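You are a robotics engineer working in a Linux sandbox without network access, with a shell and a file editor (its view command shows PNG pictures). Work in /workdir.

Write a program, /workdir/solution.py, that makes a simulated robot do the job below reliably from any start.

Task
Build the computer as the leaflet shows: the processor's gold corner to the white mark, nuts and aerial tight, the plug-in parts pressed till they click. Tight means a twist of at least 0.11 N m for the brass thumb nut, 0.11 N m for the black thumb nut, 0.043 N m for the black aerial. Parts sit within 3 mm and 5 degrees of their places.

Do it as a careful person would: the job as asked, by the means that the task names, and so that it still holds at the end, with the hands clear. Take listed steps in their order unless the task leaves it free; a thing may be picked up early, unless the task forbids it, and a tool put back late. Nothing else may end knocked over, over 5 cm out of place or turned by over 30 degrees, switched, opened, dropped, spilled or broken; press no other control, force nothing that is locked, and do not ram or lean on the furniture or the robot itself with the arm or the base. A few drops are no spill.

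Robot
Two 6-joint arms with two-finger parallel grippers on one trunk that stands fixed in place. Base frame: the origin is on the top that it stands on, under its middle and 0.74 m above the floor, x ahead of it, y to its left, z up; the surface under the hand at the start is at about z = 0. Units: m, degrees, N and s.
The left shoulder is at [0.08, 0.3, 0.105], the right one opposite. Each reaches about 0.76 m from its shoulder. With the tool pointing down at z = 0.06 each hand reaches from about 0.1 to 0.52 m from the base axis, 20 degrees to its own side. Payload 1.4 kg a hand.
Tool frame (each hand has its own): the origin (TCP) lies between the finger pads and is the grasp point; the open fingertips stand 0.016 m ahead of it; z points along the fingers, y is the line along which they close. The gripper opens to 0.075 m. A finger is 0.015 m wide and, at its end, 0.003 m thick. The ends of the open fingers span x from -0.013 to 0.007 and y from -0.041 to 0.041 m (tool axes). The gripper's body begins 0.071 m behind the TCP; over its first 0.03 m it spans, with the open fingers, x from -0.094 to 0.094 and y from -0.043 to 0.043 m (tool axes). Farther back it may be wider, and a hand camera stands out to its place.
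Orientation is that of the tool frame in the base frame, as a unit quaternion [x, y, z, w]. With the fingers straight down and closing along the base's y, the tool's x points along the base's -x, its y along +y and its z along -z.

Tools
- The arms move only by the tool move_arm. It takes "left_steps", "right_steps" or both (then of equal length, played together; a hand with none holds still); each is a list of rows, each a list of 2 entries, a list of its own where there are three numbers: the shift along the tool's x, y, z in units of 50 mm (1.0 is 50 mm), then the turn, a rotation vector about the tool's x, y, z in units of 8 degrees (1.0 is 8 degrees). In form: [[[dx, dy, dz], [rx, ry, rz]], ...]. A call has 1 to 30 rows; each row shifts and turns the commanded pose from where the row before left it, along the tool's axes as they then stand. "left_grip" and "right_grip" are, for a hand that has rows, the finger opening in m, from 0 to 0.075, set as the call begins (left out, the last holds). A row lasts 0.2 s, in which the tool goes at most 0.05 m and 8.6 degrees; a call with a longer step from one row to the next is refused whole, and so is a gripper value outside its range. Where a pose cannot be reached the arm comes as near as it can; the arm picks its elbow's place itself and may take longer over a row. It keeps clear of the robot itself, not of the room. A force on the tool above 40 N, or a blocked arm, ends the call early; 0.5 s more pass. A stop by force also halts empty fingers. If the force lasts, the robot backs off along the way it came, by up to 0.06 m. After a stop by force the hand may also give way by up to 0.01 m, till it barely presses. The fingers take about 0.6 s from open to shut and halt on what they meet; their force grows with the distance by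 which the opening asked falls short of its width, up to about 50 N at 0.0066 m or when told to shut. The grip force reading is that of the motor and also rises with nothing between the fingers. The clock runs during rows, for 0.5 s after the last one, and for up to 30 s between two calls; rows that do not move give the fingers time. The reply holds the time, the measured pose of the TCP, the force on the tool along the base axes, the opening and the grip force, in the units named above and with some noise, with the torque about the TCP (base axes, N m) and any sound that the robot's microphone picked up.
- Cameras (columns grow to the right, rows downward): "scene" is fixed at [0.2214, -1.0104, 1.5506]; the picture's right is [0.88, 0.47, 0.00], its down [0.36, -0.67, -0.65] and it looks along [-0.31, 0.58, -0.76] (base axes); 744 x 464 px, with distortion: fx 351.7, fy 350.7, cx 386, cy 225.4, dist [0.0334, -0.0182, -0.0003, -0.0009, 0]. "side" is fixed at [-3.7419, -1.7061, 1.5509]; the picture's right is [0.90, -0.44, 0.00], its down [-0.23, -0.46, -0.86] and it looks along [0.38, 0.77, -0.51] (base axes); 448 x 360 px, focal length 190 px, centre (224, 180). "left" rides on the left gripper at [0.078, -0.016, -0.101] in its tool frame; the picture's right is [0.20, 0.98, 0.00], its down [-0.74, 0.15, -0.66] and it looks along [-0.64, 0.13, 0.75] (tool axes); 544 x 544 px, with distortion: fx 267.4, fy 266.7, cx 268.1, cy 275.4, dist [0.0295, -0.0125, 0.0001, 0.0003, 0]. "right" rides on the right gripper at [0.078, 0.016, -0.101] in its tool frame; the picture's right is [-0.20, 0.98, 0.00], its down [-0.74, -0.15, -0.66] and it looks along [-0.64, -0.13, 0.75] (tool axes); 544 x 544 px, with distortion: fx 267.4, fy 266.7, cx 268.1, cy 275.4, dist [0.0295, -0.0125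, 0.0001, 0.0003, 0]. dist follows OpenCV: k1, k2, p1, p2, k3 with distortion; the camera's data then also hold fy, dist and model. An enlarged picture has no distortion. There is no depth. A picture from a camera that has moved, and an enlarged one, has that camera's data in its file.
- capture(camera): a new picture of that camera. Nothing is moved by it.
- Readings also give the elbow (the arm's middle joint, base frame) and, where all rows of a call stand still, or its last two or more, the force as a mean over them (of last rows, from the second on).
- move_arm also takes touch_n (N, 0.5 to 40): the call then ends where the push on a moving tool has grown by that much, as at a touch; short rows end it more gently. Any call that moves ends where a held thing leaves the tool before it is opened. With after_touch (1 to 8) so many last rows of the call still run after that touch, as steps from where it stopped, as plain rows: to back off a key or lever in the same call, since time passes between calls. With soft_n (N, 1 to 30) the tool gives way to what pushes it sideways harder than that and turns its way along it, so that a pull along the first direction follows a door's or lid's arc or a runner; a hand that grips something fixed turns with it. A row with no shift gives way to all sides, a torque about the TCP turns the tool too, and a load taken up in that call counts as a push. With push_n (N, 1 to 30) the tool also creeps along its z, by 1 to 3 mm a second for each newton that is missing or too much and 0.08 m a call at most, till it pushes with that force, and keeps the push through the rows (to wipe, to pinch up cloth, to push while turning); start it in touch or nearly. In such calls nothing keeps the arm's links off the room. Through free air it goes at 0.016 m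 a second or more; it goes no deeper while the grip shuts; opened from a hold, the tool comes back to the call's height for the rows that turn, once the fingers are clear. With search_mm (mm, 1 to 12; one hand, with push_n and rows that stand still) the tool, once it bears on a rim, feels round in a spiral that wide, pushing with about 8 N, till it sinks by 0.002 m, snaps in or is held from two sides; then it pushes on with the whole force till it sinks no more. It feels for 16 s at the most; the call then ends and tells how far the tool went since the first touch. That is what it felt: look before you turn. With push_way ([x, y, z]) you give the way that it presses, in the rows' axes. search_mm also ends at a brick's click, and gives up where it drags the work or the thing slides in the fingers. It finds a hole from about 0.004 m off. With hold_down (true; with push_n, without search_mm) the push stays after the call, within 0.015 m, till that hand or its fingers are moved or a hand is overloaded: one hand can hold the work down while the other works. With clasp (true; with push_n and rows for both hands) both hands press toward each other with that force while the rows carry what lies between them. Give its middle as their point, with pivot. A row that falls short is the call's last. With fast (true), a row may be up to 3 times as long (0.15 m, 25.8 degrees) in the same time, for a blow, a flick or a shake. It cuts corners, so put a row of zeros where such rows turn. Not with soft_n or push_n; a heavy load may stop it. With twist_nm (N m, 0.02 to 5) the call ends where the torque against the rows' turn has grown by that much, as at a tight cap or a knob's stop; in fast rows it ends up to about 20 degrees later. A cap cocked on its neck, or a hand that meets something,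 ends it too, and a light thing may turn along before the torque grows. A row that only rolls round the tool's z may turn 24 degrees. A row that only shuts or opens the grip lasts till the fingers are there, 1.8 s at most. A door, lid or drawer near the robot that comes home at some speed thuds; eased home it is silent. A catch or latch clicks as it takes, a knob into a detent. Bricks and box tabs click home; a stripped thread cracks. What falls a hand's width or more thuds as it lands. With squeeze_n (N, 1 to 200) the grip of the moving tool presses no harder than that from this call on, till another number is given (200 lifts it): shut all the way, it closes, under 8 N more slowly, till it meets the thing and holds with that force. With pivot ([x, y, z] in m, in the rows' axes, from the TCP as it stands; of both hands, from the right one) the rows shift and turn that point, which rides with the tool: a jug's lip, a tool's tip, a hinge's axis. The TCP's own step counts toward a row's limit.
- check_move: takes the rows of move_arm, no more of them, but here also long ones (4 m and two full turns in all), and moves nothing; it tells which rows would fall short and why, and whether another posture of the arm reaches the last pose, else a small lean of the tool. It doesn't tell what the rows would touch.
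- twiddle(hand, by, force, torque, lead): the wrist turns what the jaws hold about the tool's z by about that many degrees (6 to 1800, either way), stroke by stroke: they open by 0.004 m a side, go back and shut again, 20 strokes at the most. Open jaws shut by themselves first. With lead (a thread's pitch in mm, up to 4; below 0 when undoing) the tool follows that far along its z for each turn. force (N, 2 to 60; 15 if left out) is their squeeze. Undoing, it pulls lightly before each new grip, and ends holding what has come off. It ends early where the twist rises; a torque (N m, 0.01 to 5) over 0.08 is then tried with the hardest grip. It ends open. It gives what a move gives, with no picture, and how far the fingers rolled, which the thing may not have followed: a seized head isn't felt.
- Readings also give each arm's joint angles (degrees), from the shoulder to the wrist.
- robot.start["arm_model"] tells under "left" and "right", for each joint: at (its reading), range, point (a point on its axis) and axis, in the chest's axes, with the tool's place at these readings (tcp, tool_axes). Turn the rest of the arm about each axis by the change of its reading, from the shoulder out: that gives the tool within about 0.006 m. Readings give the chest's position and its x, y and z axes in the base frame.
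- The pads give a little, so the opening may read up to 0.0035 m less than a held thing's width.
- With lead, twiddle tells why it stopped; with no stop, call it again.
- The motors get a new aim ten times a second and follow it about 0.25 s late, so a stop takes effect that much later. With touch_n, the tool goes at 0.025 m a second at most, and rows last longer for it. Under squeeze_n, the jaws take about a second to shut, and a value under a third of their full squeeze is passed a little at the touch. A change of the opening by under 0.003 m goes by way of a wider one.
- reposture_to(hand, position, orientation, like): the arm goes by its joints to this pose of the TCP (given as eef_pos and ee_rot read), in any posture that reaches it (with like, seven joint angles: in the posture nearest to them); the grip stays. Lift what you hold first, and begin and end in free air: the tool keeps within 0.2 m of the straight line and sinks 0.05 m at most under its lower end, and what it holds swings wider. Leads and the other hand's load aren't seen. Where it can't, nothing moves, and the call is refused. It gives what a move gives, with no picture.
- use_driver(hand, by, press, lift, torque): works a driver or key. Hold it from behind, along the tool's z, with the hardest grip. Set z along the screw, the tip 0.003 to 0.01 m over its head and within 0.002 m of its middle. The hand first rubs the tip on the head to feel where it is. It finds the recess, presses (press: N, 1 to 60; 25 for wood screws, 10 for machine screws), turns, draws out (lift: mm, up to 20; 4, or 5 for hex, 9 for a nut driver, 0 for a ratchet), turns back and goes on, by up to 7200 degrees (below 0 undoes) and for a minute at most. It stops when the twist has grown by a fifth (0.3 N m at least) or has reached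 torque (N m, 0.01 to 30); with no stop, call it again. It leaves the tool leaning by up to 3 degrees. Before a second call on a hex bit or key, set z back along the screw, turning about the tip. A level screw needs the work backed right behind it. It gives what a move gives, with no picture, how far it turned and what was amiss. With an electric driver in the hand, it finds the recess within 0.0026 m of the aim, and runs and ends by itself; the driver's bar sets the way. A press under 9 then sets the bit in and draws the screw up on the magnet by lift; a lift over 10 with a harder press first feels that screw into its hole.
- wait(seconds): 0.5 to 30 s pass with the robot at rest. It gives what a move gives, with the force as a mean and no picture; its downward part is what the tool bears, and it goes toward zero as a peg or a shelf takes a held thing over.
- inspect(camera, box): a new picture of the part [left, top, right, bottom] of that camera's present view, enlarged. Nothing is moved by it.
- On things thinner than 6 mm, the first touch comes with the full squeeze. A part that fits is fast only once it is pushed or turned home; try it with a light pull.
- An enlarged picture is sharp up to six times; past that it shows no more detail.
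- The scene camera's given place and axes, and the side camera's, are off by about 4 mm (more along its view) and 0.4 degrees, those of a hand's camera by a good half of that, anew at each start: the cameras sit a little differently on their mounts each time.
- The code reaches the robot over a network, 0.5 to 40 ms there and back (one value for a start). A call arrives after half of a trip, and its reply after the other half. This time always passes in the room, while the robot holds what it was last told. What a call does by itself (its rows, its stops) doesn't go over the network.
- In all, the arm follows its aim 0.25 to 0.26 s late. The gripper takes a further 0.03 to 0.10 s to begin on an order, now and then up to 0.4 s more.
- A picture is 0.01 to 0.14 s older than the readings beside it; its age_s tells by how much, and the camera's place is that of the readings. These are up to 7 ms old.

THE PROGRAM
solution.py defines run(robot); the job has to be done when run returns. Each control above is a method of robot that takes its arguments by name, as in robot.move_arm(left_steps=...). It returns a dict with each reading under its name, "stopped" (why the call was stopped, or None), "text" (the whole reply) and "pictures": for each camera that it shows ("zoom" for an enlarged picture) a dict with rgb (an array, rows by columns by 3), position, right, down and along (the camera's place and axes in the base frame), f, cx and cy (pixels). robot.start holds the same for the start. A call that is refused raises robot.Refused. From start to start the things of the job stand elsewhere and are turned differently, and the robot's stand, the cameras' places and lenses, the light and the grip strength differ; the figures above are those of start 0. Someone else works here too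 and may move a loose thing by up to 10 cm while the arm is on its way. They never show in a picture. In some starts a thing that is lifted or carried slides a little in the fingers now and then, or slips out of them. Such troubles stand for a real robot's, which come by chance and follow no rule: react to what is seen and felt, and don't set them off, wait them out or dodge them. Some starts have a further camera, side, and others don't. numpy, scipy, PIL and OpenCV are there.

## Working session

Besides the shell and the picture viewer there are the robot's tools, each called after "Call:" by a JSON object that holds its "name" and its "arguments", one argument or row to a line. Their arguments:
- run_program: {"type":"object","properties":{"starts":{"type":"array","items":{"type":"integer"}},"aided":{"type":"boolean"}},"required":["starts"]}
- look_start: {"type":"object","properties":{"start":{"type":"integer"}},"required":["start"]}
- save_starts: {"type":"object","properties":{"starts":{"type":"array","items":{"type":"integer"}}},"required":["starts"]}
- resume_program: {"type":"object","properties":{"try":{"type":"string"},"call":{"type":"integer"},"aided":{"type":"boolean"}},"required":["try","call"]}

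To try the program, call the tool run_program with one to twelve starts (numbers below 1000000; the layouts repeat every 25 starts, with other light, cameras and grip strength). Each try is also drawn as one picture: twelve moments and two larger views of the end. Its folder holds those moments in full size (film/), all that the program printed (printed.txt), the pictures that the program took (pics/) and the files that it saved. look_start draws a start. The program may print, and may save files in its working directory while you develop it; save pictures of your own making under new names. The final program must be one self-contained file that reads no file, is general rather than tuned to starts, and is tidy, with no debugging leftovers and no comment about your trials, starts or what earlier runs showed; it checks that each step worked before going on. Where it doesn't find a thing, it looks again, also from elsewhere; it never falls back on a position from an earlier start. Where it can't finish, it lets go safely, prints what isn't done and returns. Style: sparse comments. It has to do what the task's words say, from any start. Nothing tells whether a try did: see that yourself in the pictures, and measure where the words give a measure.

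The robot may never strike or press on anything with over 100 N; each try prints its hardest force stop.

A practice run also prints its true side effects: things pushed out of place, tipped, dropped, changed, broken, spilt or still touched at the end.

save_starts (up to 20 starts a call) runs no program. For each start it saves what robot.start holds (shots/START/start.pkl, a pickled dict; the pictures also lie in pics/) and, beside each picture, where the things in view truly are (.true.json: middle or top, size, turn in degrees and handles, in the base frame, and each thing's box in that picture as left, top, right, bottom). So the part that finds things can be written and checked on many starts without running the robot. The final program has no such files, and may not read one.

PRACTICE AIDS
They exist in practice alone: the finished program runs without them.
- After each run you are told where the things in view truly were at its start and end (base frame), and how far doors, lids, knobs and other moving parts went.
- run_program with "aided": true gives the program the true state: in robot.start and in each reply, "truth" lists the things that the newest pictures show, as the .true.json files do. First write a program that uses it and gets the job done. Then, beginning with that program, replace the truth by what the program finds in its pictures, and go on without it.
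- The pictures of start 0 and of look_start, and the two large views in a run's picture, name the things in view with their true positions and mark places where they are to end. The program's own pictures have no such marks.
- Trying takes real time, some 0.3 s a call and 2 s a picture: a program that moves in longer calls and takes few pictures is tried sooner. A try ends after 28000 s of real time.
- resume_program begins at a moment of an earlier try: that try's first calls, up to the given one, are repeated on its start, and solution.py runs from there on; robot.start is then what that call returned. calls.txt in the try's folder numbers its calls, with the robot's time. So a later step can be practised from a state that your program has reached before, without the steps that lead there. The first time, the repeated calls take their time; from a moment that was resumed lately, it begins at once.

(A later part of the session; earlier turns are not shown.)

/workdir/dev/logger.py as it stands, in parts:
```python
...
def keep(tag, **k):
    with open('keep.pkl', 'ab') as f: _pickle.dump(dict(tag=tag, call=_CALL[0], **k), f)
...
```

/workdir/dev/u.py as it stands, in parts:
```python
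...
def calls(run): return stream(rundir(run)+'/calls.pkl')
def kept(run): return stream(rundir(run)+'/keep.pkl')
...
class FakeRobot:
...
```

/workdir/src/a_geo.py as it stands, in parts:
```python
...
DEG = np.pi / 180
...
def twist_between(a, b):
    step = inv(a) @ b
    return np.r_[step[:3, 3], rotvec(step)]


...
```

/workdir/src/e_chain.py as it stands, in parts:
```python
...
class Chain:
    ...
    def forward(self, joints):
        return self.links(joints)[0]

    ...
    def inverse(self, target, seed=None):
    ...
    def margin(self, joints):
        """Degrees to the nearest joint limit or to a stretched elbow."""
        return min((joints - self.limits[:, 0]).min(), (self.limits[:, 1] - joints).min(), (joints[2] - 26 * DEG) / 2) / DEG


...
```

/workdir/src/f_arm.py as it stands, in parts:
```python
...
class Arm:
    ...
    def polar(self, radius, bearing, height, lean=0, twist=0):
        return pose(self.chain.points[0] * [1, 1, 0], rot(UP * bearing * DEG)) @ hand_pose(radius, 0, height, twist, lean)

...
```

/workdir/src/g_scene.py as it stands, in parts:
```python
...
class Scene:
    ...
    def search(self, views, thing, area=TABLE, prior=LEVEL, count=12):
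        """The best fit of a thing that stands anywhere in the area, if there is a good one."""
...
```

```bash
cd /workdir && W=230 dev/lg 020_start2 "far black" | grep -vE 'stroke|back|base|held' ; echo; W=230 dev/lg 020_start6 "processor" | grep -vE 'stroke|back|base|held'
```

```text
[198] ===== far black nut 255.4
[198] arcs [None, None, (79, 9), (99, -11), (109, -11)]
[201] choose black nut 1.25 (0 0 14.5 10.21 -24.64 44.21) [22.2] (-29 17 110 48 64 -73)
[204] spot black nut 0.7 0.54 (0.6 3.22 0.84 -0.01 0.01 0)
[210] shut 19.6 (0.2 -0.02 0.31 -0.2 0.36 0.03)
[221] TRUE  (393 80 84) yaw -69.0 tilt 1 (76 91) 
[232]   press 2.5 (0.62 0 3.72) (-0.31 0.04 0.11) (1.3 1.5 2.6)
[233] TRUE  (393 84 73) yaw -69.0 tilt 0 (65 80) 
[237] TRUE 70 (393 84 73) yaw -137.0 tilt 0 (65 80) 
[241] TRUE 180 (393 83 72) yaw 112.0 tilt 0 (65 80) 
[244] TRUE 290 (393 83 72) yaw 11.0 tilt 0 (65 80) 
[253] TRUE 730 (393 83 71) yaw -77.0 tilt 0 (64 79) 
[260] tighten (0.06 0.03) (0.06 0.08 0.06 0.07 0.04) 19.2
[267] TRUE 1036 (392 83 71) yaw -34.0 tilt 0 (63 78) 
[272] tighten (0.09 0.05) (0.03 0.07 0) 19.6
[279] TRUE 1349 (392 83 70) yaw 11.0 tilt 0 (63 78) 
[284] tighten (0.03 0.09) (-0.06 0.03 -0.03) 19.6
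[291] TRUE 1662 (392 84 69) yaw 56.0 tilt 0 (62 77) 
[298] tighten (0.04 0.01) (0.12 0.07 0.08 0.06 0.01) 19.6
[305] TRUE 1969 (392 83 69) yaw 102.0 tilt 0 (61 76) 
[310] tighten (0.05 0.08) (0.03 0.1 0.01) 19.6
[317] TRUE 2282 (392 84 68) yaw 146.0 tilt 0 (61 76) 
[322] tighten (0.03 0.04) (0.02 0.06 0.07) 19.6
[328] RETRY the right arm was stopped
[331] arcs [None, None, (79, 19), (99, -11), (109, -11)]
[343] TRUE 70 (393 83 68) yaw 13.0 tilt 0 (61 76) 
[346] TRUE 180 (393 83 68) yaw 13.0 tilt 0 (61 76) 
[349] TRUE 290 (393 83 68) yaw 13.0 tilt 0 (61 76) 
[352] TRUE 400 (393 83 68) yaw 12.0 tilt 0 (61 76) 
[359] TRUE 730 (393 83 68) yaw 11.0 tilt 0 (61 76) 
[387] tighten (0.02 0.04) (0.26 0.28 0.32 0.28 0.27 0.16 0.21 0.32 0.36 0.38 0.38 0.43 0.39 0.45 0.37 0.48 0.51 0.51 0.53 0.58 0.48 0.66 0.59 0.54 0.67 0.61) 18.9
[392] check black nut 0.7 (1.23 -0.01 -1.23 0.03 0.19 0)
[392] TRUE  (393 83 68) yaw -67.0 tilt 0 (60 76) 
[392] ===== near black nut 582.8
[392] arcs [(87, 7), (127, -23), (137, -23), (137, -23), (137, -23)]
[393] choose black nut 0.94 (0 0 14.5 -15.69 -15.69 -89) [22.9] (-9 -9 135 52 109 81)
[397] spot black nut 0.74 0.57 (0.37 -1.75 -0.48 0.01 0 0)
[403] shut 18.5 (0.31 -0.35 0.48 0.23 0.01 0.03)
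[414] TRUE  (308 80 87) yaw 106.0 tilt 0 (80 95) 
[425]   press 2.5 (-0.22 0.16 3.59) (-0.28 -0.23 -0.14) (-2.1 -2.3 1)
[426] TRUE  (307 83 73) yaw 106.0 tilt 0 (65 80) 
[429] TRUE 110 (307 83 73) yaw -4.0 tilt 0 (65 80) 
[432] TRUE 270 (306 83 72) yaw -164.0 tilt 0 (65 80) 
[439] TRUE 749 (307 83 71) yaw 89.0 tilt 0 (64 79) 
[444] tighten (0.05 0.11) (0 -0.01 0.06) 19.6
[449] TRUE 1053 (307 83 71) yaw 134.0 tilt 0 (63 78) 
[455] tighten (0.03 0.05) (0.12 0.03 0.09 0.03) 20.0
[464] TRUE 1513 (307 83 70) yaw 20.0 tilt 0 (62 77) 
[504] tighten (-0.03 0.08) (0.05 0.13 0.18 0.17 0.13 0.14 0.14 0.12 0.11 0.09 0.19 0.13 0.09 0.13 0.18 0.1 0.19 0.17 0.19 0.17 0.21 0.21 0.21 0.21 0.16 0.16 0.25 0.22 0.27 0.18 0.25 0.27 0.17 0.16 0.18 0.19 0.16 0.2) 18.5
[508] RETRY the right arm was stopped
[511] arcs [(97, -3), (127, -23), (137, -23), (137, -23), (137, -23)]
[523] TRUE 110 (307 83 70) yaw -131.0 tilt 0 (62 77) 
[526] TRUE 270 (307 83 70) yaw -132.0 tilt 0 (62 77) 
[532] RETRY the right arm was stopped
[535] arcs [(107, -3), (127, -23), (137, -23), (137, -23), (137, -23)]
[548] TRUE 110 (308 82 70) yaw -134.0 tilt 0 (62 77) 
[551] TRUE 270 (308 83 70) yaw -134.0 tilt 0 (62 77) 
[558] TRUE 749 (307 83 70) yaw -136.0 tilt 0 (62 77) 
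[598] tighten (0.04 0.07) (0.14 0.27 0.23 0.31 0.25 0.31 0.23 0.28 0.26 0.31 0.29 0.34 0.32 0.31 0.24 0.29 0.31 0.29 0.3 0.27 0.26 0.27 0.25 0.22 0.29 0.22 0.24 0.26 0.27 0.26 0.25 0.26 0.22 0.24 0.29 0.21 0.26 0.24) 19.6
[604] RETRY the right arm was stopped
[609] ===== end 930.2

[117] ===== processor 164.9
[118] choose processor 3.2 (0 0 7.7 0 -4 0) [30.0, 2.1] (-19 35 79 60 95 39)
[122] spot processor 0.95 0.66 (1.4 0.71 -0.24 -0.05 -0.01 -0.33)
[128] shut 36.2 (0.57 -0.09 0.46 -0.39 0.07 0.24)
[138] TRUE  (352 83 36) yaw -91.0 tilt 1 (33 39) 
[146]   press 2.5 (0 -0.47 2.57) (0.27 0.02 0.06) (-1.2 0.7 2.7)
[147]   press 2.5 (0.19 -0.28 2.58) (0.26 0.02 0.18) (0.9 0 3.8)
[148]   press 2.5 (0.19 -0.28 2.58) (0.26 0.02 0.18) (-0.1 -0.6 2.1)
[149]   press 2.5 (-0.71 0.48 2.49) (0.25 0.02 0.29) (0.8 0.1 2.7)
[150]   press 2.5 (-0.23 -0.53 2.49) (0.25 0.02 0.29) (0.1 -1.2 2.4)
[151]   press 2.5 (0.86 -0.92 2.6) (0.03 -0.32 -0.19) (4 -3.6 3.5)
[152]   press 2.5 (1.66 -0.14 2.37) (-0.09 -0.44 -0.2) (1.4 -1.7 4.2)
[153]   press 2.5 (0.8 0.11 2.32) (-0.19 -0.56 -0.33) (0.9 -0.5 4.4)
[154]   press 2.5 (0.08 0.99 2.25) (-0.19 -0.44 -0.09) (0.9 0 3.4)
[155]   press 2.5 (-0.82 1.03 2.26) (-0.2 -0.44 -0.09) (-1.2 1.4 1.8)
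[156]   press 2.5 (-1.64 0.51 2.2) (-0.09 -0.32 0.03) (-2.5 0.8 2.5)
[157]   press 2.5 (-1.02 -0.44 2.21) (-0.21 -0.32 0.03) (-0.8 1.3 2.7)
[158]   press 2.5 (0.15 -1.15 2.24) (-0.22 -0.21 0.15) (-1.6 0.7 2.7)
[159]   press 2.5 (0.47 -2.07 2.16) (-0.2 -0.44 -0.09) (4.8 -2.4 4.5)
[160]   press 2.5 (2.16 -0.71 1.97) (-0.21 -0.44 0.02) (1.8 -1.2 4.1)
[161]   press 2.5 (0.98 0.73 1.46) (-0.2 -0.44 -0.09) (3 -1.8 3.1)
[162]   press 2.5 (0.37 1.54 1.25) (-0.19 -0.44 -0.09) (1.1 0.4 3.5)
[164]   press 4 (0 0.23 1.16) (-0.07 -0.44 -0.09) (-0.8 0.2 3)
[165]   press 4 (0.1 0.33 1.06) (-0.08 -0.44 0.03) (-0.7 0.7 3.9)
[166]   press 7 (0.67 0.89 0.8) (-0.09 -0.32 0.15) (-0.1 -0.2 6.1)
[167]   press 10 (0.29 0.52 0.47) (-0.08 -0.44 0.14) (0.7 -1.4 10)
[168]   press 13 (0.08 0.24 -0.21) (-0.08 -0.32 0.03) (-0.5 0.5 13.4)
[169]   press 16 (0.47 1.05 -0.59) (0.03 -0.32 0.15) (2.6 -2.3 16.5)
[170]   press 19 (0.17 0.93 -1.1) (-0.09 -0.32 0.15) (-0.8 -0.4 18.7)
[171]   press 0 (0.3 0.03 1.46) (-0.08 -0.44 0.03) (-1 1.9 1.4)
[176] check processor 0.75 (0.93 0.37 -1.01 -0.42 -1.44 -0.1)
[176] TRUE  (350 82 27) yaw -90.0 tilt 0 (25 29) 
[176] ===== heat sink 229.9
[177] choose heat sink 0.97 (0 0 23 12.56 0 179.56) [30.0, 22.7] (35 -24 144 50 88 -32)
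[181] spot heat sink 0.86 0.64 (-1.12 -1.63 -1.41 -0.05 0.12 0.15)
[188] shut 55.6 (-0.4 -0.2 0.57 0.08 0.31 0.2)
[198] TRUE  (349 82 69) yaw 90.0 tilt 1 (48 90) 
[207]   press 2.5 (-0.48 0.3 11.5) (0.46 0.37 -0.04) (0.7 0.7 -0.3)
[211]   press 4 (0.19 -0.09 -0.87) (0.23 0.02 -0.07) (0.9 -1.3 3.2)
[212]   press 4 (-0.11 -0.47 -0.88) (0.24 0.02 -0.07) (1.8 -2 3.4)
[213]   press 7 (-0.21 -0.05 -1.27) (0.11 0.02 0.04) (0.3 0.1 5.3)
[214]   press 10 (0.03 0.39 -1.54) (0.22 0.14 0.05) (-3.5 2.1 6.3)
[215]   press 13 (-0.87 -0.13 -2.15) (0.11 0.14 0.04) (0 1 9.8)
[216]   press 16 (-1.02 0.01 -2.48) (-0.01 0.02 0.14) (2.1 -1.7 14.2)
[217]   press 19 (-1.19 0.32 -2.89) (0.22 0.37 0.06) (-0.9 1.2 17)
[218]   press 0 (0.48 0.35 -0.37) (-0.14 0.02 0.13) (-1.1 0.6 -1.6)
[223] check heat sink 0.7 (0.05 -0.13 -0.21 0.16 0.61 0.08)
[223] TRUE  (349 82 49) yaw 90.0 tilt 0 (29 68) 
[223] ===== far black nut 281.3
[223] arcs [None, None, (79, 9), (99, -11), (109, -11)]
[226] choose black nut 1.18 (0 0 14.5 10.21 -24.64 44.21) [30.0] (-28 -14 141 48 64 -70)
[229] spot black nut 0.74 0.55 (0.86 1.62 -0.7 0 0.02 0)
[235] shut 19.6 (-1.29 0.35 0.6 -0.2 0.44 0.1)
[246] TRUE  (392 79 82) yaw -77.0 tilt 1 (74 90) 
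[258]   press 2.5 (-0.04 0.35 3.95) (-0.15 -0.02 0.05) (-0.6 -1.3 0.9)
[259] TRUE  (393 83 73) yaw -77.0 tilt 0 (65 80) 
[270] TRUE 70 (393 83 73) yaw -146.0 tilt 0 (65 80) 
[274] TRUE 180 (392 82 72) yaw 103.0 tilt 0 (65 80) 
[277] TRUE 290 (392 83 72) yaw -6.0 tilt 0 (65 80) 
[280] TRUE 400 (392 82 72) yaw -121.0 tilt 0 (64 79) 
[287] TRUE 730 (392 82 71) yaw -93.0 tilt 0 (64 79) 
[292] tighten (0.06 0.07) (0.01 0.03 0.04) 19.6
[302] TRUE 1044 (392 82 71) yaw -50.0 tilt 0 (63 78) 
[307] tighten (0.06 0.09) (0.04 0.02 0.03) 19.3
[317] TRUE 1357 (392 82 70) yaw -8.0 tilt 0 (63 78) 
[325] tighten (0.05 0.08) (0.07 0.08 0.08 0.05 0.1 0.02) 19.1
[334] TRUE 1658 (392 82 69) yaw 33.0 tilt 0 (62 77) 
[344] tighten (0.05 0.03) (0.1 0.08 0.06 0.1 0.11 0.05 0.05 0.07) 18.4
[353] TRUE 2062 (392 82 69) yaw -32.0 tilt 0 (61 76) 
[358] tighten (0.06 0.03) (0.02 0.05 0.09) 19.5
[365] TRUE 2376 (392 82 68) yaw 15.0 tilt 0 (61 76) 
[371] tighten (0.01 0.05) (0.12 0.19 0.25 0.32) 19.3
[376] check black nut 0.69 (0.32 1.13 -1.1 -0.21 -0.03 0)
[376] TRUE  (393 83 68) yaw 2.0 tilt 0 (61 76) 
[376] ===== near black nut 516.2
[376] arcs [(97, 7), (127, -23), (137, -23), (137, -23), (137, -23)]
[377] choose black nut 0.95 (0 0 14.5 15.69 -15.69 89) [24.8] (3 -13 139 56 68 -86)
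[380] spot black nut 0.72 0.61 (0.65 -0.74 -0.57 -0.02 0.01 0)
[386] shut 18.4 (-0.88 -0.55 -0.02 -0.26 0.22 0.09)
[396] TRUE  (307 81 87) yaw -70.0 tilt 1 (80 95) 
[407]   press 2.5 (-0.27 -0.07 3.94) (-0.7 0.38 -0.16) (-0.2 0.3 3.4)
[408] TRUE  (307 83 73) yaw -70.0 tilt 0 (65 80) 
[411] TRUE 110 (307 83 73) yaw 180.0 tilt 0 (65 80) 
[414] TRUE 270 (307 83 72) yaw 20.0 tilt 0 (65 80) 
[421] TRUE 750 (306 82 71) yaw -91.0 tilt 0 (64 79) 
[426] tighten (0.04 0.06) (0.04 0.04 0.05) 19.6
[431] TRUE 1053 (307 83 71) yaw -46.0 tilt 0 (63 78) 
[438] tighten (0.03 0.06) (-0.03 0.09 0.13 0.05 -0.02) 19.6
[445] TRUE 1509 (306 84 70) yaw -160.0 tilt 0 (62 77) 
[450] tighten (0.03 0.08) (0.08 0.01 0.02) 18.4
[456] TRUE 1813 (306 84 69) yaw -81.0 tilt 0 (62 77) 
[487] tighten (0.06 0.02) (0.18 0.18 0.18 0.24 0.21 0.22 0.12 0.24 0.18 0.16 0.2 0.19 0.22 0.23 0.2 0.18 0.22 0.25 0.22 0.21 0.17 0.22 0.23 0.2 0.25 0.24 0.21 0.3 0.26) 18.4
[492] check black nut 0.67 (0.9 0.5 -0.03 -0.06 0.15 0)
[492] TRUE  (307 83 69) yaw 176.0 tilt 0 (62 77) 
[492] ===== fan 685.0
[495] choose fan 1.89 (0 0 10.5 -6.28 -6.28 -89.84) [30.0, 5.1] (-34 -30 149 53 99 46)
[498] spot fan 0.89 0.83 (-2.19 -1.19 0.04 -0.05 0.09 0.4)
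[505] shut 55.0 (0.46 -0.13 0.23 -0.46 0.28 0.09)
[515] TRUE  (351 84 80) yaw 179.0 tilt 1 (73 88) 
[524]   press 2.5 (0.09 -0.19 6.93) (0.19 0.57 -0.18) (-2.4 1.3 2.8)
[525]   press 2.5 (0.09 -0.29 6.92) (0.19 0.57 -0.18) (1 -1.1 3.8)
[526]   press 2.5 (0.08 -0.1 7.03) (0.18 0.57 -0.07) (1.6 -2 4.8)
[527]   press 2.5 (-1.02 0.1 6.93) (0.18 0.57 -0.07) (0.8 -0.2 3.7)
[528]   press 2.5 (-0.34 -0.63 7.03) (0.17 0.57 -0.07) (0.8 -0.9 3.5)
[529]   press 2.5 (0.76 -0.79 7.04) (0.17 0.57 -0.07) (0.8 -1.6 3.5)
[530]   press 2.5 (1.19 -0.36 7.1) (0.18 0.45 -0.07) (1.8 -2.7 3.9)
[531]   press 2.5 (1.08 1.19 7.32) (-0.04 0.1 -0.22) (3.8 -3.1 4.4)
[532]   press 2.5 (-0.52 1.26 7.04) (0.09 0.22 -0.32) (0 0.9 2.7)
[533]   press 2.5 (-1.46 1.19 6.87) (0.31 0.33 0.05) (-0.6 2.3 2)
[534]   press 2.5 (-2.07 0.96 6.77) (0.4 0.69 0.07) (-1.9 1.4 2.8)
[535]   press 2.5 (-1.36 -0.1 6.68) (0.51 0.69 0.19) (-1.5 1.5 2.9)
[536]   press 2.5 (-0.2 -0.67 6.71) (0.38 0.8 0.19) (-2.2 -0.1 1.8)
[537]   press 2.5 (1.1 -0.75 6.78) (0.39 0.69 0.18) (1.5 -2.2 3.2)
[538]   press 2.5 (1.71 -0.72 6.86) (0.4 0.69 0.07) (1.9 -1.6 4.2)
[539]   press 2.5 (1.48 -0.14 6.92) (0.3 0.57 -0.06) (3.4 -2.5 4.3)
[540]   press 2.5 (0.77 0.77 6.92) (0.31 0.57 -0.06) (2 -0.4 3.3)
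[541]   press 2.5 (-0.43 1.48 6.82) (0.31 0.57 -0.06) (-0.4 0.8 1.9)
[542]   press 2.5 (-1.62 1.41 6.75) (0.42 0.69 0.07) (0.1 2.5 0.8)
[543]   press 2.5 (-2.36 0.74 6.78) (0.53 0.8 0.08) (-2.1 3 1.8)
[543] MISSED (0, 0)
[548] TRUE  (350 81 81) yaw 179.0 tilt 1 (73 89) 
[557]   press 2.5 (0.03 0.11 7.08) (0.3 0.39 0.04) (0.8 -1.1 1.6)
[558]   press 2.5 (0.03 0.11 6.98) (0.3 0.39 0.04) (0.5 -1.6 2.7)
[559]   press 2.5 (0.03 0.21 6.99) (0.3 0.39 0.04) (0.8 -0.9 3.2)
[560]   press 2.5 (-1.35 1.09 5.25) (0.52 0.63 0.07) (-1.4 -0.2 -0.1)
[561]   press 2.5 (-0.62 -0.08 1.21) (0.75 0.86 -0.02) (0.5 -0.8 1.3)
[563] >> move_arm 759.3 None heard: snap
[563]   press 4 (0.36 0.52 0.07) (0.51 0.63 0.07) (-1.8 1.2 2.1)
[564]   press 0 (0.46 0.41 0.56) (0.51 0.63 0.07) (-2.7 1.5 -1)
[569] check fan 0.76 (1.15 -0.48 0.74 0.26 0.15 -0.17)
[569] TRUE  (351 84 69) yaw 179.0 tilt 1 (61 76) 
[569] ===== power supply 765.3
[575] choose power supply 0.77 (0 0 34 0 0 0) [13.4] (43 -24 143 64 88 -36)
[575] fetch (246.2 -407.4 0 0 0 -30) 30.0
[578] spot power supply 0.84 0.65 (1.24 1.48 -1.28 -0.03 0.33 0.31)
[585] shut 54.8 (-0.12 -0.43 0.69 -0.38 -0.22 -0.03)
[590] RETRY the power supply slipped out of the fingers
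[596] find power supply 0.74 (256.57 -324.19 -1.54 -0.67 0.44 19.13)
[597] choose power supply 1.19 (0 0 34 0 -8 0) [21.8, 16.6] (-5 -9 132 53 86 -23)
[600] spot power supply 0.98 0.81 (0.61 0.45 -0.78 -0.01 0.34 0.47)
[607] shut 54.8 (-0.29 0.51 -0.29 0.16 0.1 -0.12)
[613] SLID
[617] TRUE  (390 -99 46) yaw -90.0 tilt 0 (23 69) 
[627]   press 4 (0.43 -0.83 1.69) (-0.11 0.34 0.03) (-2.4 -1 -0.3)
[628]   press 4 (0.24 -0.63 1.68) (-0.11 0.34 0.04) (0.8 0.4 1.1)
[629]   press 7 (0.13 -0.62 1.4) (-0.24 0.23 0.25) (0.9 -0.4 3.7)
[630]   press 10 (0.34 -0.72 1.1) (-0.23 0.23 0.14) (1 0.7 6.8)
[631]   press 13 (0.24 -0.89 0.81) (-0.47 0.23 0.24) (-2.8 -1.5 9.2)
[632]   press 16 (-0.04 -0.91 0.18) (-0.35 0.35 0.25) (0 -0.2 12)
[633]   press 19 (-0.14 -0.43 -0.21) (-0.25 0.23 0.37) (-0.6 -1.4 15.8)
[634]   press 0 (-0.18 0.34 2.17) (0.22 0.23 0.17) (-3.6 -2 -3.7)
[639] check power supply 0.71 (0.84 0.51 0.46 -0.28 0.33 0.15)
[639] TRUE  (392 -98 32) yaw -90.0 tilt 0 (9 54) 
[641] ===== end 849.2
```

```bash
cd /workdir && for n in 0 2 3 5 6 7; do echo "--- $n"; grep -E '=====' runs/017_start$n/log.txt | tr '\n' ' '; echo; done
```

```text
--- 0
[0] ===== survey 0.0 [48] ===== main board 81.1 [87] ===== x_A None [90] ===== x_B 168.2 
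--- 2
[0] ===== survey 0.0 [48] ===== main board 81.9 [87] ===== x_aer None [245] ===== x_B None 
--- 3
[0] ===== survey 0.0 [48] ===== main board 82.1 [87] ===== processor None [125] ===== heat sink None [165] ===== x_C None [349] ===== fan None 
--- 5
[0] ===== survey 0.0 [48] ===== main board 81.2 [88] ===== memory None [166] ===== network card None [204] ===== boot stick None [251] ===== aerial None 
--- 6
[0] ===== survey 0.0 [48] ===== main board 81.3 [87] ===== processor None [193] ===== heat sink None 
--- 7
[0] ===== survey 0.0 [48] ===== main board 79.8 [87] ===== boot stick None [139] ===== processor None [177] ===== heat sink None [186] ===== x_D 276.1 
```

```bash
cd /workdir && sed -n '/===== x_B/,$p' runs/017_start2/log.txt | grep -E 'TRUE|tight|choose|probe|torque|twist' | cut -c1-200 | head -70; cat dev/x_nut.py | head -60
```

```text
[245] choose brass nut 5.67 (0 0 14.5 2.79 -7.67 39.93) [28.2, 6.1] (-28 14 112 52 82 -67) (34 47 56 76 96 74)
[287] TRUE brass thumb nut (427 -22 31) yaw -123.0 tilt 0 (24 39) 
[291] TRUE brass thumb nut (427 -22 31) yaw 161.0 tilt 0 (24 39) 
[300] TRUE brass thumb nut (427 -22 30) yaw 175.0 tilt 0 (23 38) 
[310] TRUE brass thumb nut (427 -22 30) yaw -172.0 tilt 0 (22 37) 
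[317] TRUE brass thumb nut (427 -22 29) yaw -154.0 tilt 0 (22 37) 
[324] TRUE brass thumb nut (427 -22 28) yaw -143.0 tilt 0 (21 36) 
[327] >> move_arm 565.3 stopped in row 10 (right hand): the torque grew by the amount asked; the commanded pose is now the measured one stopped in row 10 (right hand): the torque grew by the amount as
[328] TRUE brass thumb nut (427 -22 28) yaw -22.0 tilt 0 (21 36) 
[346] TRUE brass thumb nut (427 -22 28) yaw -46.0 tilt 0 (20 35) 
[362] TRUE brass thumb nut (427 -22 28) yaw -75.0 tilt 0 (20 35) 
[378] TRUE brass thumb nut (427 -22 28) yaw -96.0 tilt 0 (20 35) 
[394] TRUE brass thumb nut (427 -22 28) yaw -127.0 tilt 0 (20 35) 
[410] TRUE brass thumb nut (427 -22 28) yaw -154.0 tilt 0 (20 35) 
[415] TRUE brass thumb nut (427 -22 28) yaw -154.0 tilt 0 (20 35) 


def x_probe(job, arm, part, handling, level, grip, yaws, squeeze):
    def log(tag):
        note('PROBE', tag, round(yaw_of(inv(level) @ arm.place @ inv(grip)), 1), 'T', round(float(arm.torque @ arm.place[:3, 2]), 3), 'lag', (arm.command - arm.joints)[5] / DEG, 'open', arm.opening / MM, 'F', arm.robot.last[arm.side + '_finger_force'], arm.force)
    def see():
        arm.look(apply(part.place, part.shape.points)); truth(job, part)
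    log('stopped'); see()
    arm.heard = ''
    for s in (4, 8, 15, 25, 200):
        now = yaws[0] + wrap(yaw_of(inv(level) @ arm.place @ inv(grip)) - yaws[0] + 100) - 100
        mid = yaws[len(yaws) // 3]
        job.swing(arm, level, grip, np.linspace(now, mid, int(abs(now - mid) / 17) + 2)[1:], handling.opening, squeeze_n=200, fast=True)
        arm.arrive(level @ at(yaw=mid) @ grip, PINCH, 2)
        for k in range(1, 3):
            arm.send([arm.solve(level @ at(yaw=mid - 3 * k) @ grip, arm.command) + arm.trim], rest=3); log('free')
        arm.grip(0, squeeze_n=s); log(f'shut {s}')
        top = 0
        for k in range(3, 13):
            arm.send([arm.solve(level @ at(yaw=mid - 3 * k) @ grip, arm.command) + arm.trim], rest=3); log(s)
            top = max(top, abs(arm.torque @ arm.place[:3, 2]))
            if 'crack' in arm.heard: see(); return True
        see()
    job.rounds = getattr(job, 'rounds', 0) + 1
    return top > 0.1 or job.rounds > 1

def _nut(job, part, seat, squeeze):
    handling = Handling(21, grips(0, 0, 14.5, [0], (8, 14, 20, 26, 32)), 12.5, 9)
    handling.twist = 0.13
    job.screw(job.right, part, handling, job.board.place @ seat, squeeze)
def _far(job, parts): return sorted(parts, key=lambda p: -np.linalg.norm((p.place[:3, 3] - job.right.chain.points[0])[:2]) * (p.base is None))[0]
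def x_A(job): _nut(job, _far(job, job.brass), at(-77, 77), 8)
def x_B(job): _nut(job, _far(job, job.brass), at(77, -77), 15)
def x_C(job): _nut(job, _far(job, job.black), at(43, 28, 39.3), 10)
def x_D(job): _nut(job, _far(job, job.black), at(-43, 28, 39.3), 10)
def x_aer(job):
    handling = Handling(9.4, grips(0, 0, 72, [0], (26, 32, 38, 44)), 11, 10, 16)
    handling.twist = 0.1
    job.screw(job.right, job.aerial, handling, job.board.place @ at(72, -2, 27), 8)
```

```bash
cd /workdir && grep -l "TRUE black thumb" runs/01*/log.txt; for f in $(grep -l "TRUE black thumb" runs/01*/log.txt); do echo "-- $f"; grep -E '=====|TRUE (black thumb|heat)' $f | cut -c1-120 | uniq -f1 | head -50; done; ls -la runs/017_start7/
```

```text
runs/017_start3/log.txt
runs/017_start7/log.txt
-- runs/017_start3/log.txt
[0] ===== survey 0.0
[48] ===== main board 82.1
[87] ===== processor None
[125] ===== heat sink None
[165] TRUE heat sink (350 83 49) yaw 90.0 tilt 0 (29 68) 
[165] ===== x_C None
[195] TRUE black thumb nut (394 83 73) yaw 76.0 tilt 0 (65 80) 
[198] TRUE black thumb nut (394 83 73) yaw 0.0 tilt 0 (65 80) 
[205] TRUE black thumb nut (393 83 72) yaw -1.0 tilt 0 (64 79) 
[212] TRUE black thumb nut (392 82 71) yaw -1.0 tilt 0 (64 79) 
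[219] TRUE black thumb nut (392 82 70) yaw -2.0 tilt 0 (63 78) 
[226] TRUE black thumb nut (392 82 70) yaw -4.0 tilt 0 (62 77) 
[233] TRUE black thumb nut (392 82 69) yaw -2.0 tilt 0 (62 77) 
[240] TRUE black thumb nut (392 82 68) yaw -2.0 tilt 0 (61 76) 
[246] TRUE black thumb nut (393 82 68) yaw 163.0 tilt 0 (61 76) 
[276] TRUE black thumb nut (393 82 68) yaw 162.0 tilt 0 (61 76) 
[293] TRUE black thumb nut (393 82 68) yaw 161.0 tilt 0 (61 76) 
[312] TRUE black thumb nut (393 83 68) yaw 158.0 tilt 0 (61 76) 
[328] TRUE black thumb nut (393 83 68) yaw 149.0 tilt 0 (60 76) 
[344] TRUE black thumb nut (393 83 68) yaw 123.0 tilt 0 (60 76) 
[349] ===== fan None
-- runs/017_start7/log.txt
[0] ===== survey 0.0
[48] ===== main board 79.8
[87] ===== boot stick None
[139] ===== processor None
[177] ===== heat sink None
[186] ===== x_D 276.1
[215] TRUE black thumb nut (308 83 73) yaw 27.0 tilt 0 (65 80) 
[218] TRUE black thumb nut (308 83 73) yaw -73.0 tilt 0 (65 80) 
[225] TRUE black thumb nut (308 83 72) yaw -156.0 tilt 0 (64 79) 
[232] TRUE black thumb nut (308 82 71) yaw 120.0 tilt 0 (63 78) 
[239] TRUE black thumb nut (307 83 70) yaw 32.0 tilt 0 (62 77) 
[247] TRUE black thumb nut (307 83 69) yaw -55.0 tilt 0 (62 77) 
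[254] TRUE black thumb nut (307 83 69) yaw 26.0 tilt 0 (61 76) 
[281] TRUE black thumb nut (308 83 69) yaw 27.0 tilt 0 (61 76) 
[305] TRUE black thumb nut (308 82 69) yaw 27.0 tilt 0 (61 76) 
[333] TRUE black thumb nut (306 82 69) yaw 27.0 tilt 0 (61 76) 
[349] TRUE black thumb nut (307 83 69) yaw 26.0 tilt 0 (61 76) 
[370] TRUE black thumb nut (307 83 69) yaw 27.0 tilt 0 (61 76) 
total 3252
drwxr-xr-x  4 agent agent    4096 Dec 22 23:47 .
drwxr-xr-x 51 agent agent    4096 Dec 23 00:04 ..
-rw-r--r--  1 agent agent 1520199 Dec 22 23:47 calls.pkl
-rw-r--r--  1 agent agent    7541 Jan  1  1970 calls.txt
drwxr-xr-x  2 agent agent    4096 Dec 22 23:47 film
-rw-r--r--  1 agent agent 1206215 Jan  1  1970 film.png
-rw-r--r--  1 agent agent  467128 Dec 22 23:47 keep.pkl
-rw-r--r--  1 agent agent   20062 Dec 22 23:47 log.txt
drwxr-xr-x  2 agent agent    4096 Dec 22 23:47 pics
-rw-r--r--  1 agent agent      76 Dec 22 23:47 printed.txt
-rw-r--r--  1 agent agent   76042 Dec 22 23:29 solution.py
```

```bash
cd /workdir && cat dev/x_self.py; ./py <<E
for r in ('018*','019*'):
    C=calls(r); print(r,len(C))
    for c in C[1:400:60]: print(c[1],len(list(c[2].values())[0]),c[3]['text'][:300])
s=FakeRobot().start
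import pprint
for k,v in s['arm_model']['right'].items(): print(k,v)
E
```

```text
def x_self(job):
    arm = job.right; R = job.right.robot._r
    for bearing, z in ((-55, 14), (-30, 14), (0, 14), (30, 14), (55, 14)):
        for lean in (-12, -24, -36):
            for twist in range(-60, 61, 15):
                rs = list(range(200, 69, -5))
                poses = [arm.chain.forward(arm.command)] + [arm.polar(r, bearing, z, lean, twist) for r in rs]
                steps = [twist_between(a, b) for a, b in zip(poses, poses[1:])]
                rows = [[(step[:3] / 0.05).round(6).tolist(), (step[3:] / DEG / 8).round(6).tolist()] for step in steps]
                o = R.check_move(right_steps=rows)
                keep('self', bearing=bearing, z=z, lean=lean, twist=twist, o={k: v for k, v in o.items() if k != 'truth'})
018* 1
019* 1
at [0.38, 26.46, 0.0, 73.41, 82.18, 89.71, 0.43]
range [[-148.0, 173.0], [-88.0, 118.0], [0.0, 0.0], [2.0, 175.0], [-88.0, 88.0], [2.0, 178.0], [-118.0, 118.0]]
point [[0.06, -0.3, -0.0409], [0.08, -0.2998, 0.0], [0.08, -0.2998, 0.0], [0.1976, -0.2991, 0.2364], [0.4493, -0.2974, 0.2535], [0.4861, -0.2972, 0.1781], [0.4454, -0.2973, 0.1443]]
axis [[0.0, 0.0, 1.0], [-0.0066, 1.0, 0.0], [0.0, 0.0, 0.0], [-0.0066, 1.0, 0.0], [-0.0066, 1.0, 0.0], [-0.9993, -0.0066, 0.0357], [-0.0358, 0.0048, -0.9994]]
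slides [False, False, False, False, False, False, False]
tcp [0.3967, -0.2966, 0.0149]
tool_axes [[-0.9994, 0.0009, 0.0358], [0.0011, 1.0, 0.0047], [-0.0358, 0.0048, -0.9994]]
```

View /workdir/runs/020_start11/film.png

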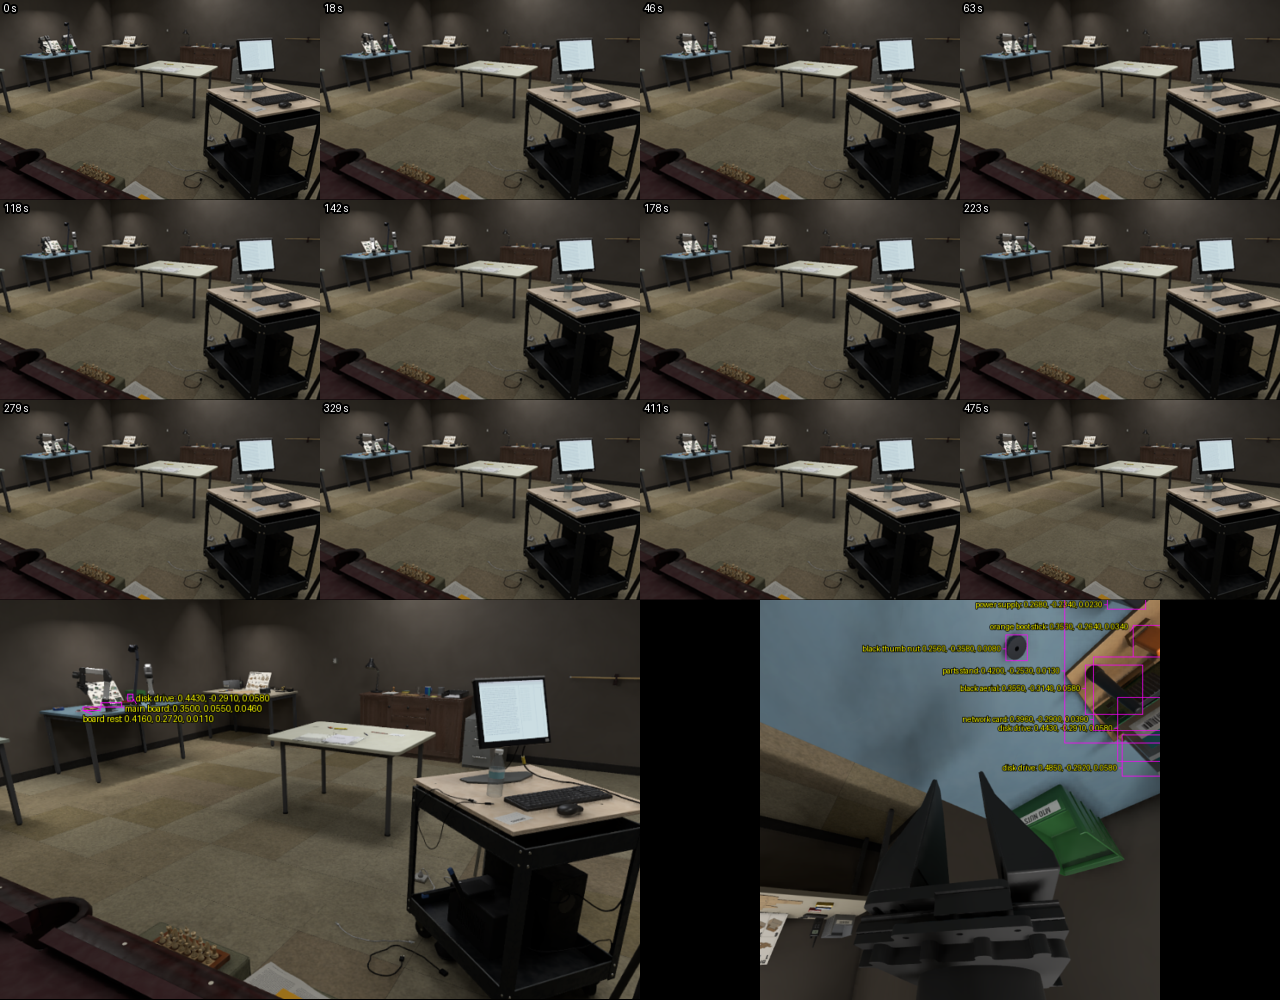

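```bash
cd /workdir && ./py <<E
K=[k for k in kept('019*') if k['tag']=='self']
print(len(K))
for k in K[3:130:45]: print({a:b for a,b in k.items() if a!='o'}, list(k['o']), k['o']['text'][:500])
E
cat > dev/x_self.py <<E


def x_self(job):
    arm = job.right; R = job.right.robot._r
    rng = np.random.default_rng(int(abs(R.start['pictures']['scene']['position'][0]) * 1e4))
    for n in range(330):
        bearing, z, lean, twist = rng.uniform(-65, 80), rng.choice([14, rng.uniform(10, 80), rng.uniform(10, 220)]), rng.uniform(-50, 40), rng.uniform(-115, 115)
        rs = [r for r in range(260, 49, -3) if arm.chain.inverse(arm.polar(r, bearing, z, lean, twist)) is not None and arm.chain.margin(arm.chain.inverse(arm.polar(r, bearing, z, lean, twist))) > 0.5]
        if len(rs) < 5: continue
        out = []
        for part in (rs[::-4][::-1], None):
            if part is None:
                import re
                m = re.search(r'row (\d+):', out[0][1])
                if not m: break
                first = out[0][0][int(m.group(1)) - 1]; part = [first + 30] + list(range(first + 12, first - 1, -2))
            poses = [arm.chain.forward(arm.command)] + [arm.polar(r, bearing, z, lean, twist) for r in part]
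            steps = [twist_between(a, b) for a, b in zip(poses, poses[1:])]
            rows = [[(step[:3] / 0.05).round(6).tolist(), (step[3:] / DEG / 8).round(6).tolist()] for step in steps]
            out.append((part, R.check_move(right_steps=rows)['text']))
        keep('self', bearing=bearing, z=z, lean=lean, twist=twist, out=out)
    raise SystemError
E
python dev/build.py --x dev/x_self.py x_self
```

```text
135
{'tag': 'self', 'call': 0, 'bearing': -55, 'z': 14, 'lean': -12, 'twist': -15} ['stopped', 'text', 'right hand would fall short', 'pictures'] right hand would fall short: row 19, 20, 21, 22, 23, 24, 25, 26, 27 (row 19: the arm would meet the robot's body; short by 0.004 m and 0.0 degrees; no clear posture reaches the last pose from here)
{'tag': 'self', 'call': 0, 'bearing': -30, 'z': 14, 'lean': -36, 'twist': -15} ['stopped', 'text', 'right hand would fall short', 'pictures'] right hand would fall short: row 26, 27 (row 26: the arm would meet the robot's body; short by 0.006 m and 0.0 degrees; no clear posture reaches the last pose from here)
{'tag': 'self', 'call': 0, 'bearing': 30, 'z': 14, 'lean': -24, 'twist': -15} ['stopped', 'text', 'right hand would fall short', 'pictures'] right hand would fall short: row 23, 24, 25, 26, 27 (row 23: the arm would meet the robot's body; short by 0.004 m and 0.0 degrees; no clear posture reaches the last pose from here; it does with the tool turned by [-13.0, -4.0, 6.0] degrees about the base axes)
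```

Call:
{"name": "run_program", "arguments": {
  "starts": [0,2,3],
  "aided": true
}}

```text
start 0: the program ran to its end; ended at 126 s after 561 calls; force stops 0; side effects: none; picture: runs/021_start0/film.png
truly, at the start (base frame, m): main board middle [0.425, 0.275, 0.05], turned -89.0 degrees; processor middle [0.291, 0.465, 0.018], turned -21.0 degrees; heat sink middle [0.16, 0.122, 0.02], turned -23.0 degrees; power supply middle [0.234, -0.243, 0.023], turned 27.0 degrees; black thumb nut middle [0.193, -0.345, 0.008], turned -112.0 degrees; memory stick middle [0.404, -0.196, 0.025], turned -93.0 degrees; disk drive middle [0.464, -0.304, 0.058], turned -93.0 degrees; brass thumb nut middle [0.114, -0.368, 0.008], turned -119.0 degrees; black thumb nut middle [0.268, -0.382, 0.008], turned -112.0 degrees; memory stick middle [0.402, -0.232, 0.025], turned -93.0 degrees; disk drive middle [0.422, -0.301, 0.058], turned -93.0 degrees; cooling fan middle [0.246, 0.332, 0.008], turned -88.0 degrees; network card middle [0.374, -0.298, 0.039], turned -93.0 degrees; orange boot stick middle [0.336, -0.27, 0.034], turned -93.0 degrees; black aerial middle [0.333, -0.32, 0.058], turned -93.0 degrees; parts stand middle [0.4, -0.262, 0.013], turned -93.0 degrees
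truly, at the end (base frame, m): main board middle [0.425, 0.275, 0.05], turned -89.0 degrees; processor middle [0.291, 0.465, 0.018], turned -21.0 degrees; heat sink middle [0.16, 0.122, 0.02], turned -23.0 degrees; power supply middle [0.234, -0.243, 0.023], turned 27.0 degrees; black thumb nut middle [0.193, -0.345, 0.008], turned -112.0 degrees; memory stick middle [0.404, -0.196, 0.025], turned -93.0 degrees; disk drive middle [0.464, -0.304, 0.058], turned -93.0 degrees; brass thumb nut middle [0.114, -0.368, 0.008], turned -119.0 degrees; black thumb nut middle [0.268, -0.382, 0.008], turned -112.0 degrees; memory stick middle [0.402, -0.232, 0.025], turned -93.0 degrees; disk drive middle [0.422, -0.301, 0.058], turned -93.0 degrees; cooling fan middle [0.246, 0.332, 0.008], turned -88.0 degrees; network card middle [0.374, -0.298, 0.039], turned -93.0 degrees; orange boot stick middle [0.336, -0.27, 0.034], turned -93.0 degrees; black aerial middle [0.333, -0.32, 0.058], turned -93.0 degrees; parts stand middle [0.4, -0.262, 0.013], turned -93.0 degrees
ution.py", line 1636, in _steps2
    if n.startswith('x_'): globals()[n](job)
                           ~~~~~~~~~~~~^^^^^
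  File "solution.py", line 1672, in x_self
    raise SystemError
SystemError

start 2: the program ran to its end; ended at 134 s after 552 calls; force stops 0; side effects: none; picture: runs/021_start2/film.png
truly, at the start (base frame, m): main board middle [0.393, 0.286, 0.05], turned -93.0 degrees; processor middle [0.443, 0.437, 0.018], turned 5.0 degrees; heat sink middle [0.227, 0.233, 0.02], turned -15.0 degrees; power supply middle [0.178, -0.188, 0.023], turned -5.0 degrees; memory stick middle [0.418, -0.238, 0.025], turned -94.0 degrees; disk drive middle [0.478, -0.346, 0.058], turned -94.0 degrees; brass thumb nut middle [0.325, -0.46, 0.008], turned -90.0 degrees; black thumb nut middle [0.373, -0.434, 0.008], turned -84.0 degrees; memory stick middle [0.416, -0.274, 0.025], turned -94.0 degrees; disk drive middle [0.436, -0.343, 0.058], turned -94.0 degrees; cooling fan middle [0.203, 0.39, 0.008], turned -98.0 degrees; network card middle [0.388, -0.339, 0.039], turned -94.0 degrees; orange boot stick middle [0.35, -0.311, 0.034], turned -94.0 degrees; black aerial middle [0.347, -0.361, 0.058], turned -94.0 degrees; board rest middle [0.393, 0.286, 0.011], turned -93.0 degrees; parts stand middle [0.414, -0.303, 0.013], turned -94.0 degrees
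truly, at the end (base frame, m): main board middle [0.393, 0.286, 0.05], turned -93.0 degrees; processor middle [0.443, 0.437, 0.018], turned 5.0 degrees; heat sink middle [0.227, 0.233, 0.02], turned -15.0 degrees; power supply middle [0.178, -0.188, 0.023], turned -5.0 degrees; memory stick middle [0.418, -0.238, 0.025], turned -94.0 degrees; disk drive middle [0.478, -0.346, 0.058], turned -94.0 degrees; brass thumb nut middle [0.325, -0.46, 0.008], turned -90.0 degrees; black thumb nut middle [0.373, -0.434, 0.008], turned -84.0 degrees; memory stick middle [0.416, -0.274, 0.025], turned -94.0 degrees; disk drive middle [0.436, -0.343, 0.058], turned -94.0 degrees; cooling fan middle [0.203, 0.39, 0.008], turned -98.0 degrees; network card middle [0.388, -0.339, 0.039], turned -94.0 degrees; orange boot stick middle [0.35, -0.311, 0.034], turned -94.0 degrees; black aerial middle [0.347, -0.361, 0.058], turned -94.0 degrees; board rest middle [0.393, 0.286, 0.011], turned -93.0 degrees; parts stand middle [0.414, -0.303, 0.013], turned -94.0 degrees
ution.py", line 1636, in _steps2
    if n.startswith('x_'): globals()[n](job)
                           ~~~~~~~~~~~~^^^^^
  File "solution.py", line 1672, in x_self
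    raise SystemError
SystemError

start 3: the program ran to its end; ended at 132 s after 562 calls; force stops 0; side effects: none; picture: runs/021_start3/film.png
truly, at the start (base frame, m): main board middle [0.428, 0.267, 0.05], turned -85.0 degrees; processor middle [0.385, 0.468, 0.018], turned -3.0 degrees; heat sink middle [0.142, 0.14, 0.02], turned -19.0 degrees; power supply middle [0.243, -0.234, 0.023], turned 8.0 degrees; memory stick middle [0.409, -0.223, 0.025], turned -83.0 degrees; disk drive middle [0.488, -0.318, 0.058], turned -83.0 degrees; black thumb nut middle [0.288, -0.437, 0.008], turned -74.0 degrees; memory stick middle [0.414, -0.259, 0.025], turned -83.0 degrees; disk drive middle [0.446, -0.323, 0.058], turned -83.0 degrees; cooling fan middle [0.305, 0.411, 0.008], turned -74.0 degrees; network card middle [0.399, -0.328, 0.039], turned -83.0 degrees; orange boot stick middle [0.356, -0.309, 0.034], turned -83.0 degrees; black aerial middle [0.362, -0.358, 0.058], turned -83.0 degrees; board rest middle [0.428, 0.267, 0.011], turned -85.0 degrees; parts stand middle [0.418, -0.288, 0.013], turned -83.0 degrees; pink block middle [0.385, 0.468, 0.008], turned -93.0 degrees
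truly, at the end (base frame, m): main board middle [0.428, 0.267, 0.05], turned -85.0 degrees; processor middle [0.385, 0.468, 0.018], turned -3.0 degrees; heat sink middle [0.142, 0.14, 0.02], turned -19.0 degrees; power supply middle [0.243, -0.234, 0.023], turned 8.0 degrees; memory stick middle [0.409, -0.223, 0.025], turned -83.0 degrees; disk drive middle [0.488, -0.318, 0.058], turned -83.0 degrees; black thumb nut middle [0.288, -0.437, 0.008], turned -74.0 degrees; memory stick middle [0.414, -0.259, 0.025], turned -83.0 degrees; disk drive middle [0.446, -0.323, 0.058], turned -83.0 degrees; cooling fan middle [0.305, 0.411, 0.008], turned -74.0 degrees; network card middle [0.399, -0.328, 0.039], turned -83.0 degrees; orange boot stick middle [0.356, -0.309, 0.034], turned -83.0 degrees; black aerial middle [0.362, -0.358, 0.058], turned -83.0 degrees; board rest middle [0.428, 0.267, 0.011], turned -85.0 degrees; parts stand middle [0.418, -0.288, 0.013], turned -83.0 degrees; pink block middle [0.385, 0.468, 0.008], turned -93.0 degrees
ution.py", line 1636, in _steps2
    if n.startswith('x_'): globals()[n](job)
                           ~~~~~~~~~~~~^^^^^
  File "solution.py", line 1672, in x_self
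    raise SystemError
SystemError
```

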